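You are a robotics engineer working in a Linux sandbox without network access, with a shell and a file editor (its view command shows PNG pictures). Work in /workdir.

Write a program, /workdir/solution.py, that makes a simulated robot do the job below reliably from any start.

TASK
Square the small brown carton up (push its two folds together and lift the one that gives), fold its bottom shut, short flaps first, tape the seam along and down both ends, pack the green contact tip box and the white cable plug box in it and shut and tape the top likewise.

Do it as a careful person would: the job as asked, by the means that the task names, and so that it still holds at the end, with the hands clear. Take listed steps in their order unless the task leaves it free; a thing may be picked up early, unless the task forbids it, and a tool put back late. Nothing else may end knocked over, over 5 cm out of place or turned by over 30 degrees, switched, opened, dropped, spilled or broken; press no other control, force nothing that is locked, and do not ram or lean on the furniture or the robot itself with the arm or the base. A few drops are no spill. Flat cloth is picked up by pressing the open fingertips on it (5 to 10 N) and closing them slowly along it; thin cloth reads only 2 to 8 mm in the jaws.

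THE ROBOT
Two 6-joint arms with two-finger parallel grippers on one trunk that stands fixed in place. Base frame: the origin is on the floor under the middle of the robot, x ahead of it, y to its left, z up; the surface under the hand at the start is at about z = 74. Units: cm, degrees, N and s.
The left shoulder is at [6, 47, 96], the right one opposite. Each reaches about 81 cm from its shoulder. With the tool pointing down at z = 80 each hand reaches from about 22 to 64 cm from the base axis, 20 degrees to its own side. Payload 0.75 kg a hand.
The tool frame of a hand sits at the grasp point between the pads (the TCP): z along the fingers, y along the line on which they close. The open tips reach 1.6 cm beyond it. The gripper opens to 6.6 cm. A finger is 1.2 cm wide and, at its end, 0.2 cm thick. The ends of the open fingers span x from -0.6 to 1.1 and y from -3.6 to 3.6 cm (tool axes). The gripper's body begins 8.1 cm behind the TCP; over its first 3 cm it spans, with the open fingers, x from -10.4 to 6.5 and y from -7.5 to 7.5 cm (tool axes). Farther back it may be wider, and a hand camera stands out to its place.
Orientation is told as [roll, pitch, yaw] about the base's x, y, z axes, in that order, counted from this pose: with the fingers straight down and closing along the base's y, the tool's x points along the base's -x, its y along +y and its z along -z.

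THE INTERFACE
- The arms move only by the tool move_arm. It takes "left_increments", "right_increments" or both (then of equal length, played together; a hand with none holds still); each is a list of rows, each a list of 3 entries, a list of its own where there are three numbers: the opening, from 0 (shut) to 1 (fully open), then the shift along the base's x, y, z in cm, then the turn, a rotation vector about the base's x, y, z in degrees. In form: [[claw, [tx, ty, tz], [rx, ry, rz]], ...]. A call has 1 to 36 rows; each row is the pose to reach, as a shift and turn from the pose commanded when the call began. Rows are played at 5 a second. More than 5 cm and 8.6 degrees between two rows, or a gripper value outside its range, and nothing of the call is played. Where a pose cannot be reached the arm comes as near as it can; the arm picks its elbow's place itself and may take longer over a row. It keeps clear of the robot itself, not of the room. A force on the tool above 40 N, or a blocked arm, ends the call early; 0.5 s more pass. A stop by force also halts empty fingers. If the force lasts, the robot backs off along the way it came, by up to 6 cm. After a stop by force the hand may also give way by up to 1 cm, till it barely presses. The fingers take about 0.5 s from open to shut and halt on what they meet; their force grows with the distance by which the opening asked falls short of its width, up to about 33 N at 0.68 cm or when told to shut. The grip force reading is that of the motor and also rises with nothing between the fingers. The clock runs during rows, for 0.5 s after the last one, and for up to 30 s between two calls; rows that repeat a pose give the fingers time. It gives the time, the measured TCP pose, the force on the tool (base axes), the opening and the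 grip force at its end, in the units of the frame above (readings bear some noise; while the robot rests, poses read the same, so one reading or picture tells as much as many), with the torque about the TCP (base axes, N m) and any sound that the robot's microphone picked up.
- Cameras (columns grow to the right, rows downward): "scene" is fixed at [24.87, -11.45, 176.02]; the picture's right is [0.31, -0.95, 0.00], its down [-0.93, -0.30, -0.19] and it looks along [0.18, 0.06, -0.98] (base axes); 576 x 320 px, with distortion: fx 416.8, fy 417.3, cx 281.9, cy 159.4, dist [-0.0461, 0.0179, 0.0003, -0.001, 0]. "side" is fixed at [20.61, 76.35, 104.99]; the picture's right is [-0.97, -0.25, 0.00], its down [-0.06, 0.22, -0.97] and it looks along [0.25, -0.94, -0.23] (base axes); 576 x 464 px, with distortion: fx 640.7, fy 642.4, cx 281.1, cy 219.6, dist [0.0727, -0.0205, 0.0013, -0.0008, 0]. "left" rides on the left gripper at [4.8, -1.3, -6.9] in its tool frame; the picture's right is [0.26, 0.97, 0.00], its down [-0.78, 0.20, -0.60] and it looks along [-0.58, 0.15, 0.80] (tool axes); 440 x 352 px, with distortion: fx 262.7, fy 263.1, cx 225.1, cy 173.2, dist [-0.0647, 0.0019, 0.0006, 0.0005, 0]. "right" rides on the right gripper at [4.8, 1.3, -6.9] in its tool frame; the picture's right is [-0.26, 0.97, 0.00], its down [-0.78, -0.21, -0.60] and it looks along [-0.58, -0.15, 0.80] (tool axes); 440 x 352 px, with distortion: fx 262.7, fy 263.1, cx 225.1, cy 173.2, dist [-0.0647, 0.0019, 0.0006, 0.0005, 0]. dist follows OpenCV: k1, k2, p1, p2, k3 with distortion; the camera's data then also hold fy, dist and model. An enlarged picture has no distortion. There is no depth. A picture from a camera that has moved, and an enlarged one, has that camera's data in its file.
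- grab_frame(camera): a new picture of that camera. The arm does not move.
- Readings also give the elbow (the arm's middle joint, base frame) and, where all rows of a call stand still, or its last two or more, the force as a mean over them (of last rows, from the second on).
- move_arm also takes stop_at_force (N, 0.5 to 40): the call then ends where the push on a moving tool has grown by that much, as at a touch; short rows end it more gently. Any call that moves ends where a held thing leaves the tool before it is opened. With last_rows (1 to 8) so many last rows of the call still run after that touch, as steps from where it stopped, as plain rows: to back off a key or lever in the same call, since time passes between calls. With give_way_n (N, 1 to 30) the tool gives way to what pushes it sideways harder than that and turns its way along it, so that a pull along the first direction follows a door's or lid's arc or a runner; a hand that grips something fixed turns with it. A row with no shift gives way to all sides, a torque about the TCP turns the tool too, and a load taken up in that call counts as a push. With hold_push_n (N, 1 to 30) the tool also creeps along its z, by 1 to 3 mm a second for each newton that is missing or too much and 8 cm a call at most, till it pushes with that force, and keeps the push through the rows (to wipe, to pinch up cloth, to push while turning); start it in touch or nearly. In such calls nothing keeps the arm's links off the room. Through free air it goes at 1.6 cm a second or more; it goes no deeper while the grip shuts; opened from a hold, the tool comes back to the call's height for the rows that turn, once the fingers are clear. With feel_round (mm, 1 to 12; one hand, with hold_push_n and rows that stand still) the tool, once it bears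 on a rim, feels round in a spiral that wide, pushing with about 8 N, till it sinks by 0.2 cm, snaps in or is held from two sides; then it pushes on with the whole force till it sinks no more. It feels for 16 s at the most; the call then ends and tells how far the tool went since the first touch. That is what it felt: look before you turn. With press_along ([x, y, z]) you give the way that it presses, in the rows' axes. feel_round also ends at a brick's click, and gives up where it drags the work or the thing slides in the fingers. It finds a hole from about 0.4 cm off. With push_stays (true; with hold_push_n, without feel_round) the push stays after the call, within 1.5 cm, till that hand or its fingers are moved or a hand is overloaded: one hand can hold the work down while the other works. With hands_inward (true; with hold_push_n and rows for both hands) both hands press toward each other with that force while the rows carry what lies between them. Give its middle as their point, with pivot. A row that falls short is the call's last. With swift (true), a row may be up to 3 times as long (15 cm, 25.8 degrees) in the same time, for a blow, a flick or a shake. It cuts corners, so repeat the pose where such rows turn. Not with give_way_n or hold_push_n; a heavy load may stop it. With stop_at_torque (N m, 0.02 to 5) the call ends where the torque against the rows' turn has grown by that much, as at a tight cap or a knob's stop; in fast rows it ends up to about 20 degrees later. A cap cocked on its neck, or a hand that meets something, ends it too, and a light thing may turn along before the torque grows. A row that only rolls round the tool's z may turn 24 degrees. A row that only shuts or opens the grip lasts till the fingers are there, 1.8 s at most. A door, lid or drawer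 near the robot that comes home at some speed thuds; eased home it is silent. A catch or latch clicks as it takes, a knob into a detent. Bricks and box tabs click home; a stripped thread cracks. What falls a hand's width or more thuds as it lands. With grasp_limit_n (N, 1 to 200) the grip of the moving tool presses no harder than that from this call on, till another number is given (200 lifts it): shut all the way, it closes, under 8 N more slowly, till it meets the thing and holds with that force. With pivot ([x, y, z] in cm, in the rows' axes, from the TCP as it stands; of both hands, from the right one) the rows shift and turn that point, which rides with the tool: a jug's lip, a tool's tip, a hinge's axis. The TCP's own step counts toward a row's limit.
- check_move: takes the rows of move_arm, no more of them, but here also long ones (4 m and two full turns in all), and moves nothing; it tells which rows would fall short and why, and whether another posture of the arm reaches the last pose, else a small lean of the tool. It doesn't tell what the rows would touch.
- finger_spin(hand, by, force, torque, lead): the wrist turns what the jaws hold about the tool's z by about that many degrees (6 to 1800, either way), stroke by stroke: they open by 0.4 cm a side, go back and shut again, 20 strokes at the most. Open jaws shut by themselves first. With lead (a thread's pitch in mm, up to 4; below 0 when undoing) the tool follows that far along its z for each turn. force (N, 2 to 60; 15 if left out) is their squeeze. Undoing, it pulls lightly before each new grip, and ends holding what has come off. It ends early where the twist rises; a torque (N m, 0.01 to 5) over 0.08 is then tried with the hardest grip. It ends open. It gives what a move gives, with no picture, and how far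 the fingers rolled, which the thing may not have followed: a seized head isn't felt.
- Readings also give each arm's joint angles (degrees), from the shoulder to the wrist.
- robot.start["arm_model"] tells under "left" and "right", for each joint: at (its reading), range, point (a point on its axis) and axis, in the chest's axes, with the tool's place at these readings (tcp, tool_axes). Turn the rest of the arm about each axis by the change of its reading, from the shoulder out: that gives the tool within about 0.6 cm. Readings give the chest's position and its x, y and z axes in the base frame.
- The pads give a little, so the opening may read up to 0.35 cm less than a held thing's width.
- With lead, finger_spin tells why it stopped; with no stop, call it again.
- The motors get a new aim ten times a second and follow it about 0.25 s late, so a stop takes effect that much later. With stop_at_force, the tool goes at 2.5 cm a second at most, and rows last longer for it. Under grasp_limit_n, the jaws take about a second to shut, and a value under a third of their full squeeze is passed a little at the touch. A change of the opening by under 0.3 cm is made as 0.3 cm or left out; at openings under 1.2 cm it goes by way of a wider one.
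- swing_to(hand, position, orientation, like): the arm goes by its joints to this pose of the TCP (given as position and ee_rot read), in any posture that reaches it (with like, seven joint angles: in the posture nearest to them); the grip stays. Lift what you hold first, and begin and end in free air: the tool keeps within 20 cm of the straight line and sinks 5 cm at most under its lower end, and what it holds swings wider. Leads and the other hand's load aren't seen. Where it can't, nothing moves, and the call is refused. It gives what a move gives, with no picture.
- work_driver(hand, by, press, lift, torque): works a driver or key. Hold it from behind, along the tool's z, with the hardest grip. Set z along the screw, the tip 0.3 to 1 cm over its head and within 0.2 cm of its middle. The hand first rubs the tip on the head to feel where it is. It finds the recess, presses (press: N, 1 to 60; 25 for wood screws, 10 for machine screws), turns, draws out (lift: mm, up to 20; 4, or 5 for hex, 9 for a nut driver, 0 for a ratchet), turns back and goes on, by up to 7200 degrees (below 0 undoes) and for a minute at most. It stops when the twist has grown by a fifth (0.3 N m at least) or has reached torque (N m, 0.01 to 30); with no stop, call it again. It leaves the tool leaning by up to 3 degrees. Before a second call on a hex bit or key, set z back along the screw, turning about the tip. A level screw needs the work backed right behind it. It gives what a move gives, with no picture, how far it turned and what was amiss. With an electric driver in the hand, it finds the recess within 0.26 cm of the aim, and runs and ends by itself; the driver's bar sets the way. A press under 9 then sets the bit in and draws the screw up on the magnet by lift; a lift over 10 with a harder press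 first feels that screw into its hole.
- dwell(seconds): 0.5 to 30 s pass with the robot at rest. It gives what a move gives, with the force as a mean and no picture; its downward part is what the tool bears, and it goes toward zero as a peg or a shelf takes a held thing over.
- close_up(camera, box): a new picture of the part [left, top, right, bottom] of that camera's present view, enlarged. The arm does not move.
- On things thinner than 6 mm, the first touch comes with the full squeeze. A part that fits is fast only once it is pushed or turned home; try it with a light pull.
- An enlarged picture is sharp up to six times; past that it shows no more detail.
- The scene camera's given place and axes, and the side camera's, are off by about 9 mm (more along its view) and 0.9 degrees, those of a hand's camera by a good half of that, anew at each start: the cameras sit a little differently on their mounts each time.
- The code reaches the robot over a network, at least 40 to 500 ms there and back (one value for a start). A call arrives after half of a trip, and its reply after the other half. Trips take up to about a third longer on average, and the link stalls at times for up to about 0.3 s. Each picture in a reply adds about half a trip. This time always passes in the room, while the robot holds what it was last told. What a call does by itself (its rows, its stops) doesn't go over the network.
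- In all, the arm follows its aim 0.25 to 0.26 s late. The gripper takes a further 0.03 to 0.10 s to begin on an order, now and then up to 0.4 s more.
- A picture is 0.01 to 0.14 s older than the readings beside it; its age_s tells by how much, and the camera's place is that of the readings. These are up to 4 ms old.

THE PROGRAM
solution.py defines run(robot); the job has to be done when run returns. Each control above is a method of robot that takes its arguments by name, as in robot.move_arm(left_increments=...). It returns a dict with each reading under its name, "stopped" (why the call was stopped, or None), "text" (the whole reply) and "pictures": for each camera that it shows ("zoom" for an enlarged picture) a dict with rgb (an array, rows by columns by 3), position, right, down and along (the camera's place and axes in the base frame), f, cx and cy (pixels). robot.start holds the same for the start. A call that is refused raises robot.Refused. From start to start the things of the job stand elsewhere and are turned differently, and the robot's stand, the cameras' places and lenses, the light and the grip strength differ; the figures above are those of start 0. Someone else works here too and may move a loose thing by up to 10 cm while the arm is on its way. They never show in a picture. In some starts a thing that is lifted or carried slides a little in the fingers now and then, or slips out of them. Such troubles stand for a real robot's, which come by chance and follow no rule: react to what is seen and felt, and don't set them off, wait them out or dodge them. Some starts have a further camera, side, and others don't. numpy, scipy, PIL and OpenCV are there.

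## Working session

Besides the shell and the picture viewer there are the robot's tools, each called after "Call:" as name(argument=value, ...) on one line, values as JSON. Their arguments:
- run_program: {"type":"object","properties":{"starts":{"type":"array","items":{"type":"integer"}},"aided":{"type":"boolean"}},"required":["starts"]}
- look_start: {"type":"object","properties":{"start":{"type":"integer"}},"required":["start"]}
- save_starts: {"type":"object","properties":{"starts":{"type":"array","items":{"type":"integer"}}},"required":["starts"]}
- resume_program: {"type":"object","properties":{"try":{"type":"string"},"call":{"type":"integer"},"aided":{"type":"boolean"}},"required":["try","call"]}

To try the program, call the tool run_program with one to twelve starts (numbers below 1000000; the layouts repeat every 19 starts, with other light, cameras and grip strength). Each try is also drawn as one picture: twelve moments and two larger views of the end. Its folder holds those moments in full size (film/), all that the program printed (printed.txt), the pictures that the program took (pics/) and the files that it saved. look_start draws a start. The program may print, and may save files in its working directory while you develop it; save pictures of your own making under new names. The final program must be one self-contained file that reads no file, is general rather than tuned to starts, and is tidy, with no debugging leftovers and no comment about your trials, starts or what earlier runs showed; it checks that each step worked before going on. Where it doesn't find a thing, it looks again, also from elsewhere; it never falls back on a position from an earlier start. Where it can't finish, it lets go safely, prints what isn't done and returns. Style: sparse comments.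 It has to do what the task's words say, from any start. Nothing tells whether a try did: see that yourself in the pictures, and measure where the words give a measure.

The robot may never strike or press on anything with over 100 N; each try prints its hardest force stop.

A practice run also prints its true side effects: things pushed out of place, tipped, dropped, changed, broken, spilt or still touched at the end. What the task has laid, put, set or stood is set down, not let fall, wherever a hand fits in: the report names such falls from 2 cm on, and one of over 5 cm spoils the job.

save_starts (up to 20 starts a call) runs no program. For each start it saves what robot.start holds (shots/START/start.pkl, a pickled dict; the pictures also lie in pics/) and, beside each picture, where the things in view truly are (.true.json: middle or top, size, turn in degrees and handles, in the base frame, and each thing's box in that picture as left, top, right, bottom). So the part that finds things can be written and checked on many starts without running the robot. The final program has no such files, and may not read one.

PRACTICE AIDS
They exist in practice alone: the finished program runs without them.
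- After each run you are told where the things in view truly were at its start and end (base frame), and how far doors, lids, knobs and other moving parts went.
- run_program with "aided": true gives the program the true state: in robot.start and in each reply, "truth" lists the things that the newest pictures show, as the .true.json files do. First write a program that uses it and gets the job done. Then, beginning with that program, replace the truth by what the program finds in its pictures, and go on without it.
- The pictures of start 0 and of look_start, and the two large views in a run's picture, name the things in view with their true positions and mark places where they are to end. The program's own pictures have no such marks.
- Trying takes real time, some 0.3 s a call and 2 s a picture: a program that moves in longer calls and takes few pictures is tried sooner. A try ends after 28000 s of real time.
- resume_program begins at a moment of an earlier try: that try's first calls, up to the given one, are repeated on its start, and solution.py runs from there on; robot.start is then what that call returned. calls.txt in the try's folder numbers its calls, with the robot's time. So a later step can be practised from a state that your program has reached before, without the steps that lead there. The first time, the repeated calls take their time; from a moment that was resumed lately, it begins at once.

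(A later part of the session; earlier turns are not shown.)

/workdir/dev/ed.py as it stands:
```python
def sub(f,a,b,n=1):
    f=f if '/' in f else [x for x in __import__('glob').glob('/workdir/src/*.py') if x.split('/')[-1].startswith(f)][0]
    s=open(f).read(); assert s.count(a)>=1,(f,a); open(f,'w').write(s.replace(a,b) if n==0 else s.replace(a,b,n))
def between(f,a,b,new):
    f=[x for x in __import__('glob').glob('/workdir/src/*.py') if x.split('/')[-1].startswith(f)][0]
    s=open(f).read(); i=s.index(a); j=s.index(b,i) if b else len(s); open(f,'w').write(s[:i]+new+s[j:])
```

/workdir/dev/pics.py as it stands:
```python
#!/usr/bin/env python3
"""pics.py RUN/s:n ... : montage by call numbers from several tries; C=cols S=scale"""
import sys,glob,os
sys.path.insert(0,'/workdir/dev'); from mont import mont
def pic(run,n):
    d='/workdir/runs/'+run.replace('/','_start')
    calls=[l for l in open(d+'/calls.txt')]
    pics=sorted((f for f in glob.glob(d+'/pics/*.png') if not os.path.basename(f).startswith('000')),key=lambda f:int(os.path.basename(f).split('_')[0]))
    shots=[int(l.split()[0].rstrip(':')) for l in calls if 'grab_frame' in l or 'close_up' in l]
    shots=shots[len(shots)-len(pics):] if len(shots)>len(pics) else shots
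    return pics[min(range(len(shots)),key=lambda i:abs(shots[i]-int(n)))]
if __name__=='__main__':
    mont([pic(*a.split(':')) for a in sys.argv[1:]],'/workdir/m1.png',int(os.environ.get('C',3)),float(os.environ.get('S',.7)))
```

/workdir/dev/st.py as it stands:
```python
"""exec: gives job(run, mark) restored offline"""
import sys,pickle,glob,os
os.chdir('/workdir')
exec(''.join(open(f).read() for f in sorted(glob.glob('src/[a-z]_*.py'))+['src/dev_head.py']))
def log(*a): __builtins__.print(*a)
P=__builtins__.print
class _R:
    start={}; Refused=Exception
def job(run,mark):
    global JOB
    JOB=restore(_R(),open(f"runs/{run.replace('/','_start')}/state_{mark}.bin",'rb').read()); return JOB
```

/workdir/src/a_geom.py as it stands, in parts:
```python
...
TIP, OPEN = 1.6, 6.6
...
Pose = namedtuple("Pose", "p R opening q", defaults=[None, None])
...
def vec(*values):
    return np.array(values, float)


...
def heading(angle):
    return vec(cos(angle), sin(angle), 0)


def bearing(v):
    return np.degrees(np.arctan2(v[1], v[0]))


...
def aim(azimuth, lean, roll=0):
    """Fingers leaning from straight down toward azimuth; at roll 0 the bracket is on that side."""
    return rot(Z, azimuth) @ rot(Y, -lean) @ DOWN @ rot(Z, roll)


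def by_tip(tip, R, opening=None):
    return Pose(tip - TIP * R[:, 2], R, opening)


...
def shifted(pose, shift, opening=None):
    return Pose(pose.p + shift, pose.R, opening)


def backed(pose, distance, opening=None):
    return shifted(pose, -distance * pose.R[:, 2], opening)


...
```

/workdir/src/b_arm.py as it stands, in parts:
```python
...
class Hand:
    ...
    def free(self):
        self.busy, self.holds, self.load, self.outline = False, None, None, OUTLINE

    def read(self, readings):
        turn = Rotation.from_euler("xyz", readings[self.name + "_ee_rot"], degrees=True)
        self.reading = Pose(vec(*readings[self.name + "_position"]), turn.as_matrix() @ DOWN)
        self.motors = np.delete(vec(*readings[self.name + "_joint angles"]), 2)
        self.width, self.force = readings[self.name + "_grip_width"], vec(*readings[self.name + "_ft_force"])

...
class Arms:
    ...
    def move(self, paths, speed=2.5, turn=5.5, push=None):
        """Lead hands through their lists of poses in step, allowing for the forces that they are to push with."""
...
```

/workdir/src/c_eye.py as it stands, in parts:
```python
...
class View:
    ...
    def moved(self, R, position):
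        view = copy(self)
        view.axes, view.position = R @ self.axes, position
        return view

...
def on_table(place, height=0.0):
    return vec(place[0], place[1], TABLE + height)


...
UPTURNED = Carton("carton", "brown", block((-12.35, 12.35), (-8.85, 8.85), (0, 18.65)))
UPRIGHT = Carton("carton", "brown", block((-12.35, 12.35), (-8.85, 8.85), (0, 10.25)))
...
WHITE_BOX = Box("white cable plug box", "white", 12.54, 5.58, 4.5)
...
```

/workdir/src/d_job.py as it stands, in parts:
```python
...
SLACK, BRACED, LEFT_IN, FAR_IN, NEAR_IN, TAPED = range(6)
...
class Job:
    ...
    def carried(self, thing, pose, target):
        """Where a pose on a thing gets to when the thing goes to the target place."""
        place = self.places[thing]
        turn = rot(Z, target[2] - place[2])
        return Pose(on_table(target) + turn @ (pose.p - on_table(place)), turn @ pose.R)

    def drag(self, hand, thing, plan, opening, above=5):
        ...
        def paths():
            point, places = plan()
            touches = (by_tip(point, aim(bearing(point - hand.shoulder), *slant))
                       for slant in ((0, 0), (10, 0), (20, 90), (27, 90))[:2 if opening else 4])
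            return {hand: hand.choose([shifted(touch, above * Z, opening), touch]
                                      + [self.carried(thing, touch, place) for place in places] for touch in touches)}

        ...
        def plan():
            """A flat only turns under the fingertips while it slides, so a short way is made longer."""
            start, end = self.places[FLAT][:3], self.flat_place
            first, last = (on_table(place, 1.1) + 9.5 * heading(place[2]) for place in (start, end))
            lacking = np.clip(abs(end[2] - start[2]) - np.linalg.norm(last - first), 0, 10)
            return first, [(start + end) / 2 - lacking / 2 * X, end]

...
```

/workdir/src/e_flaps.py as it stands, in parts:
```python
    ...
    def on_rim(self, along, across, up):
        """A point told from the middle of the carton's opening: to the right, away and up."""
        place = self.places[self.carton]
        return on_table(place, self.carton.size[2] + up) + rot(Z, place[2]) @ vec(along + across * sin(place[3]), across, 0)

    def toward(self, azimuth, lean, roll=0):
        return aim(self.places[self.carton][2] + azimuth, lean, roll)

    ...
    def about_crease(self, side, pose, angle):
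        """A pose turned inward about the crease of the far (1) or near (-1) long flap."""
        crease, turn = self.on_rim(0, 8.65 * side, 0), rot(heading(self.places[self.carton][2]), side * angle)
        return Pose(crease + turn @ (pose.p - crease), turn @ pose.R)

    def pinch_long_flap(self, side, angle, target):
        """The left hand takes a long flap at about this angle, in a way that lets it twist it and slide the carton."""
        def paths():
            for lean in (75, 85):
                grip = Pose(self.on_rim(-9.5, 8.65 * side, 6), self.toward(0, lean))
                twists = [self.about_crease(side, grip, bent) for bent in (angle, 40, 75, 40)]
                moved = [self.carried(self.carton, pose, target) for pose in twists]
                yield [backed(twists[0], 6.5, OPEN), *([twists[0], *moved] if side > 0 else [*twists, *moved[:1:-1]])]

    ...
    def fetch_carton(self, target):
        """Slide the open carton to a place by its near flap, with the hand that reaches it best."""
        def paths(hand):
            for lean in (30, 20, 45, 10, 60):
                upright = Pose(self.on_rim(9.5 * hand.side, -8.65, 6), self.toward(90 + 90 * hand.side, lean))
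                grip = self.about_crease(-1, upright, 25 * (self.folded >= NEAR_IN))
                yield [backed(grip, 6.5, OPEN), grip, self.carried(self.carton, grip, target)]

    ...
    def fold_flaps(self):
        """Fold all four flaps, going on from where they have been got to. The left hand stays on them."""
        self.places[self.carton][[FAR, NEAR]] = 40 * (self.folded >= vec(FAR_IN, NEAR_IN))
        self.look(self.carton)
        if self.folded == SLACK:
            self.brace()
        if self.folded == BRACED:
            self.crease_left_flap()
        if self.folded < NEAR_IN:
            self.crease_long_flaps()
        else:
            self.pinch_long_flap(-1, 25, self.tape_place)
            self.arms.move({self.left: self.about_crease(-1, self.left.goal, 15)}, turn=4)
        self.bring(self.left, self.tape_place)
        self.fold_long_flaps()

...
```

```bash
cd /workdir; grep -h knocked runs/108_start*/log.txt | sed 's/l\[.*\] W/W/; s/c:\[.*t[0-9.]*//' | cut -c1-150; sed -n '/KNOCK/,$p' runs/108_start200138/log.txt | sed -n '/FETCH 654/,/FETCH 738/p' | cut -c1-170 | head -40; grep -n "MARK" runs/108_start200138/log.txt | tr '\n' ' '; cat runs/108_start424805/log.txt | cut -c1-120 | head -30
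```

```text
   318 knocked W89.8 backB:53 
   713 knocked l[-0.15 -0.03 -0.07] r[-0.05  0.17  0.05] 
   290 knocked W89.6 backB:52 B:88
   666 knocked l[-0.34 -0.07 -0.1 ] r[-0.06  0.06 -0.01] T:53
   292 knocked W89.8 backB:53 B:88
   782 knocked l[-0.38 -0.01 -0.07] r[-0.11  0.06 -0.17] T:53
   312 knocked W89.8 backB:52 B:88
   707 knocked l[-0.24  0.02 -0.03] r[-0.2   0.03 -0.03] T:53
   307 knocked l[-0.26 -0.17 -0.11] r[0.05 0.19 0.13] 
   683 knocked l[-0.25 -0.16  0.06] r[-0.15 -0.01  0.07] 
   323 knocked W89.8 backB:53 B:88
   702 knocked l[-0.13  0.01 -0.02] r[-0.14  0.02 -0.05] T:53
   319 knocked W89.9 backB:52 B:88
   697 knocked l[-0.28  0.02 -0.12] r[-0.06  0.2  -0.1 ] T:53
   306 knocked W89.8 backB:53 B:88
   687 knocked l[-0.09 -0.18 -0.12] r[-0.21  0.15  0.01] 
   306 knocked W89.9 backB:53 B:88
   680 knocked l[-0.31  0.08  0.  ] r[-0.09  0.21 -0.04] 
  FETCH 654 [ 38.93 -15.69 -47.71] [ 34.32 -10.8  -48.  ]
  see 657 carto 2 [ 39.  -15.6 -47.9  -0.5  40.   40.   90.   90. ] [0.  0.3 0.1]
  RETRY the fingers missed the flap knock>_fc2>fetch_carton>pinch
   666 knocked l[-0.34 -0.07 -0.1 ] r[-0.06  0.06 -0.01] c:[32.5, -21.7, 79.2] y132.0 t90 frontT:53
MARK knock1T 667
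  see 668 carto 1 [ 38.9 -15.7 -47.8   0.2  40.   40.   90.   90. ] [-0.1  0.2  0.2]
  see 673 carto 2 [ 38.9 -15.7 -47.8   0.1  40.   40.   90.   90. ] [-0.   0.2  0.2]
  RETRY the fingers missed the flap attempt>tape>shut_flaps>fold_flaps>pinch_long_flap>pinch
  see 682 carto 1 [ 41.4 -18.5 -43.8   0.4  40.   40.   90.   90. ] [-0.1  0.1  0.2]
  see 688 carto 2 [ 41.4 -18.5 -43.8   0.5  40.   40.   90.   90. ] [-0.1  0.1  0.2]
  RETRY the fingers missed the flap attempt>tape>shut_flaps>fold_flaps>pinch_long_flap>pinch
  see 698 carto 1 [ 43.8 -21.2 -39.3   0.5  40.   40.   90.   90. ] [-0.1  0.2  0.7]
  see 704 carto 2 [ 43.9 -21.2 -39.4   0.5  40.   40.   90.   90. ] [-0.   0.2  0.6]
  RETRY the fingers missed the flap attempt>tape>shut_flaps>fold_flaps>pinch_long_flap>pinch
  see 716 carto 1 [ 46.5 -23.7 -34.7   0.4  40.   40.   90.   90. ] [0.1 0.1 0.3]
  see 722 carto 2 [ 46.6 -23.7 -34.8   1.1  40.   40.   90.   90. ] [0.2 0.  0.2]
  RETRY the fingers missed the flap attempt>tape>shut_flaps>fold_flaps>pinch_long_flap>pinch
  see 734 carto 1 [ 49.9 -25.9 -31.    0.3  40.   40.   90.   90. ] [ 0.2  0.  -0. ]
  FETCH 738 [ 49.86 -25.93 -31.04] [ 39. -16. -48.]
11:MARK survey 49 16:MARK clear_boxes 63 46:MARK square_up 140 52:MARK stand_up 161 87:MARK shut_flaps 271 94:MARK knock0 291 177:MARK tape 435 191:MARK turn_upright 482 196:MARK peekT 487 225:MARK pack 547 230:MARK peekT 552 261:MARK shut_flapsT 646 268:MARK knock1T 667   see 5 flat  2 [ 52.9 -17.6 -91.3] [-1.  -0.8 -0.3]
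  see 7 green 2 [ 47.7  15.2 -73. ] [-0.9 -0.5 -0. ]
  see 9 white 2 [ 62.2   5.6 -92. ] [-0.9 -0.6  0. ]
  cal True 15 [-0.63 -0.03  0.16  1.48 -0.66  0.45] [ 0.73 -0.04  0.24 -2.4  -1.56 -1.5 ]
  see 44 tape  2 [ 58.9 -60.1 -14.4] 
  see 44 tape  2 [ 58.8 -60.4   9.6] 
  see 44 tape  2 [ 58.9 -60.7   9.2] 
  see 44 tape  2 [ 57.6 -59.2 -57.2] 
  see 44 tape  2 [  58.2  -54.7 -168.3] 
  gun lies 0 [ 58.86 -60.14 -14.42] None
MARK survey 47
  lay 36.67 [ 48.67  -8.42 -90.  ] [ 47.67 -15.   -68.  ] [ 47.67   3.81 -80.  ]
  see 49 green 1 [ 48.8  15.8 -72.9] [0.2 0.1 0.1]
   54 gripped 4.93 l[-0.17 -0.12  0.21] r[-0.16  0.18 -0.4 ] 
  see 60 green 1 [ 42.3  22.8 -59.8] [0.1 0.2 0.2]
  see 62 white 1 None near [ 63.   6. -92.] 
  see 63 white 2 [ 68.2   3.6 -93.6] [0.3 0.  0.4]
  RETRY the left hand cannot reach its work attempt>clear_boxes>pick_box>drag>approach>paths>choose
  RETRY the left hand cannot reach its work attempt>clear_boxes>pick_box>drag>approach>paths>choose
  RETRY the left hand cannot reach its work attempt>clear_boxes>pick_box>drag>approach>paths>choose
  RETRY the left hand cannot reach its work attempt>clear_boxes>pick_box>drag>approach>paths>choose
  RETRY the left hand cannot reach its work attempt>clear_boxes>pick_box>drag>approach>paths>choose
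FAILED the left hand cannot reach its work @ attempt>clear_boxes>pick_box>drag>approach>paths>choose
```

```bash
cd /workdir; S=1 C=3 dev/pics.py 108/200138:656 108/200138:657 108/200138:668 108/200138:676 108/200138:677 108/200138:692
```

```text
(no output)
```

View /workdir/m1.png

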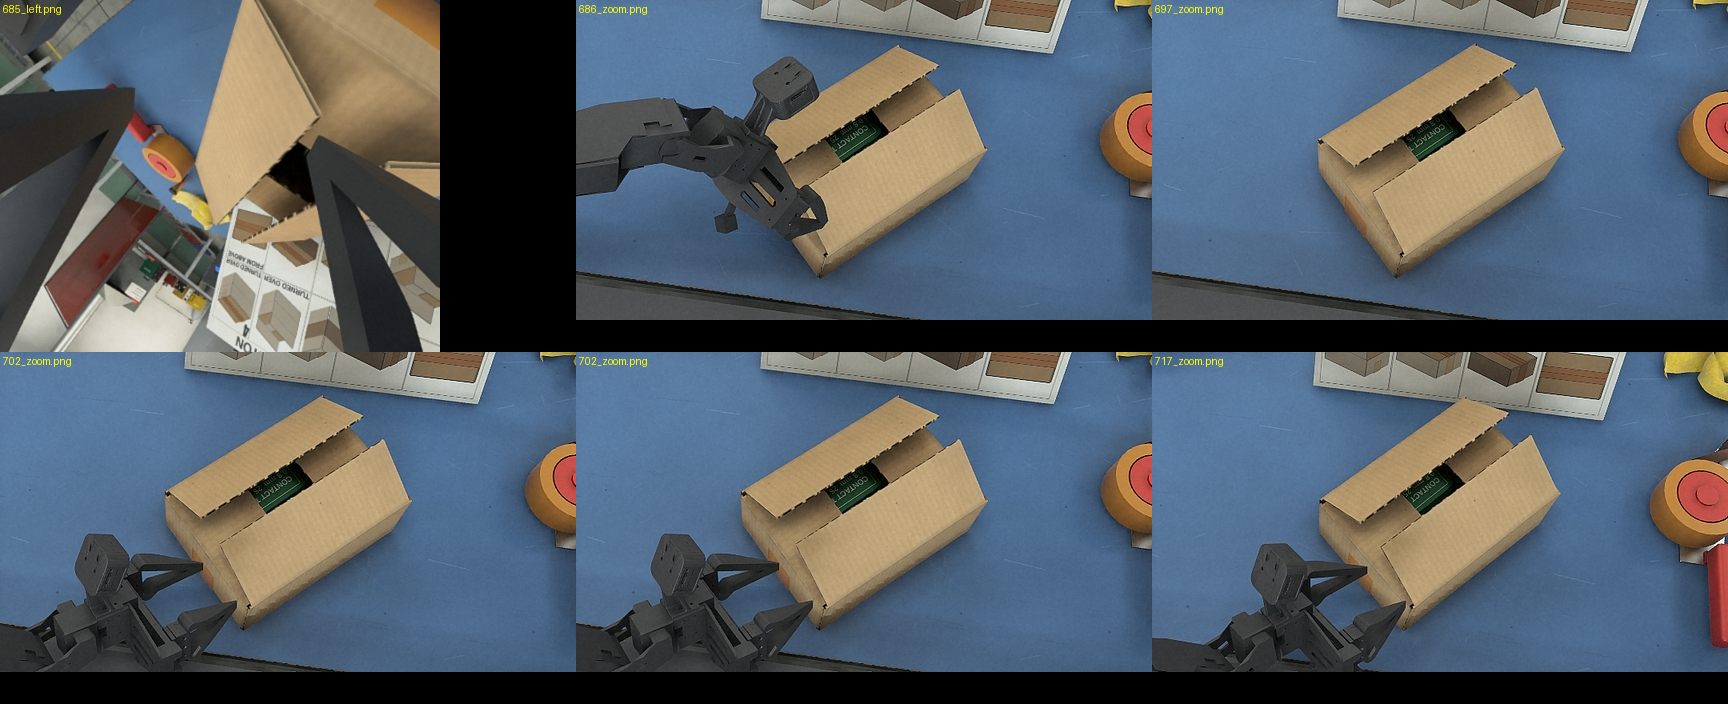

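```bash
cd /workdir; python3 - <<'E'
exec(open('dev/ed.py').read())
sub('e_','''            self.pinch_long_flap(-1, 25, self.tape_place)
            self.arms.move({self.left: self.about_crease(-1, self.left.goal, 15)}, turn=4)
''','''            self.pinch_long_flap(-1, 40, self.tape_place)
''')
sub('e_','''*([twists[0], *moved] if side > 0 else [*twists, *moved[:1:-1]])]''','''*([twists[0], *moved] if side > 0 or angle else [*twists, *moved[:1:-1]])]''')
sub('e_','''        def paths(hand):
            for lean in (30, 20, 45, 10, 60):
''','''        bent = 40 * (self.folded >= NEAR_IN)

        def paths(hand):
            for lean in (60, 45, 30) if bent else (30, 20, 45, 10, 60):
''')
sub('e_','upright, 25 * (self.folded >= NEAR_IN))','upright, bent)')
sub('d_','''                       for slant in ((0, 0), (10, 0), (20, 90), (27, 90))[:2 if opening else 4])''','''                       for slant in [(0, 0), (10, 0)] + [(lean, 90) for lean in (20, 27, 36, 45, 55) if not opening])''')
E
cat > /tmp/reach.py <<'E'
exec(open('/workdir/dev/st.py').read())
j=job('108/424805','survey'); hand=j.left; box=WHITE_BOX
for place in ((68.2,3.6,-93.6),(70,0,-92),(72,8,-92),(66,-3,30),(69,2,55),(73,6,-92)):
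    j.places[box]=vec(*place)
    top, axis = on_table(j.places[box], box.size[2]), heading(j.places[box][2])
    shift = 6 * heading(bearing(hand.shoulder - top))
    point=top + np.sign(axis @ shift) * (box.size[0] / 2 - 2) * axis
    P(place,np.linalg.norm((point-hand.shoulder)[:2]).round(1),[round(hand.plan([shifted(t,5*Z),t,j.carried(box,t,j.places[box]+shift)])[0]) for t in (by_tip(point,aim(bearing(point-hand.shoulder),l,90)) for l in (20,27,36,45,55))])
for run in ('106/921490','105/60','106/36306'):
  j=job(run,'shut_flapsT')
  for carton in (UPTURNED,UPRIGHT):
    j.carton,j.folded=carton,NEAR_IN; j.left.free(); j.right.free(); o=[]; target=j.tape_place
    for a in range(0,360,45):
      j.places[carton]=vec(*(target+9*heading(a)),0,0,0,0,0)
      def paths(hand):
        for lean in (60,45,30):
            upright = Pose(j.on_rim(9.5 * hand.side, -8.65, 6), j.toward(90 + 90 * hand.side, lean))
            grip = j.about_crease(-1, upright, 40)
            yield [backed(grip, 6.5, OPEN), grip, j.carried(j.carton, grip, target)]
      s='/'.join('%d'%max(max(h.plan(p)[0] for p in paths(h)),-9) for h in (j.left,j.right))
      got=[]; j.pinch=lambda h,pl: got.append(max(h.plan(p)[0] for p in pl())); j.pinch_long_flap(-1,40,target)
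      o.append(s+' p%d'%max(got[0],-9))
    P('  ',carton.size[2],o)
E
python3 /tmp/reach.py
```

```text
(68.2, 3.6, -93.6) 73.7 [-52, -32, -7, 4, -8]
(70, 0, -92) 77.1 [-78, -58, -34, -12, -7]
(72, 8, -92) 74.7 [-60, -39, -15, 0, -5]
(66, -3, 30) 76.7 [-76, -56, -31, -10, -8]
(69, 2, 55) 77.5 [-82, -62, -37, -16, -6]
(73, 6, -92) 76.5 [-74, -54, -30, -8, -8]
   18.65 ['22/-9 p25', '25/-9 p25', '25/-9 p25', '25/0 p25', '25/-2 p25', '25/-7 p25', '22/-9 p21', '21/-9 p22']
   10.25 ['16/-9 p16', '19/-9 p16', '19/-9 p13', '17/4 p3', '17/4 p3', '23/1 p3', '15/-2 p13', '15/-9 p16']
   18.65 ['25/-9 p25', '25/-9 p25', '25/-9 p25', '25/-9 p25', '25/-9 p25', '25/-9 p25', '19/-9 p22', '8/-9 p21']
   10.25 ['19/-9 p21', '25/-9 p21', '25/-9 p21', '25/-9 p13', '25/-9 p6', '21/-9 p13', '15/-9 p16', '10/-9 p15']
   18.65 ['22/-9 p25', '25/-9 p25', '25/-8 p25', '25/2 p25', '25/2 p25', '25/-3 p25', '17/-9 p22', '17/-9 p23']
   10.25 ['19/-9 p11', '17/-9 p11', '17/0 p6', '17/9 p3', '17/9 p3', '24/8 p3', '10/-3 p6', '11/-9 p11']
```

```bash
cd /workdir; ls dev src; cat /tmp/extra.py
```

```text
dev:
anch.py
b.py
build.sh
cal.py
d.py
dq.py
ed.py
ends.py
env.py
extra_drop.py
final.py
g.sh
k.py
l.sh
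last.sh
lay.py
lib0.py
lib1.py
loc.py
lw.py
mk.sh
mock.py
mockall.sh
mont.py
off.py
order.py
p.py
pic.py
pics.py
r.py
reg.py
s.sh
st.py
steps.sh
unused.py
vfall.py
vgun.py
vloc.py
vroom.py
w.py

src:
a_geom.py
b_arm.py
c_eye.py
d_job.py
dev_head.py
e_flaps.py
f_tape.py
g_pack.py
h_run.py
def peek():
    j=JOB; j.look(UPRIGHT); v=j.look_inside(); log('  PEEK',j.arms.robot.n); [j.shows_inside(b,v) for b in BOXES]
def _way(k):
    a=[132,132,-48,42,100,170][(int(abs(JOB.eyes.overhead[1].position[1])*100)+k)%6]; return 7*heading(a)
def knock(k):
    j=JOB; j.let_go(); d=_way(k); log('  KNOCK',d); j.places[j.carton][[FAR,NEAR]]=40; j.look(j.carton)
    with carrying_on(): j.fetch_carton(j.tape_place+d)
    j.let_go(); probe('knocked',True)
def shove():
    j=JOB; d=_way(3)+6*Z; log('  SHOVE',d)
    for t in (j.tape_place+d,j.tape_place):
        j.slide_shut_carton(t); log('  SLID',j.places[j.carton][:3]-t); probe('slid',True)
_fc=Job.fetch_carton
def _fc2(self,t):
    log('  FETCH',self.arms.robot.n,self.places[self.carton][:3],t); _fc(self,t); log('  FETCHED',self.places[self.carton][:3]-t)
Job.fetch_carton=_fc2
```

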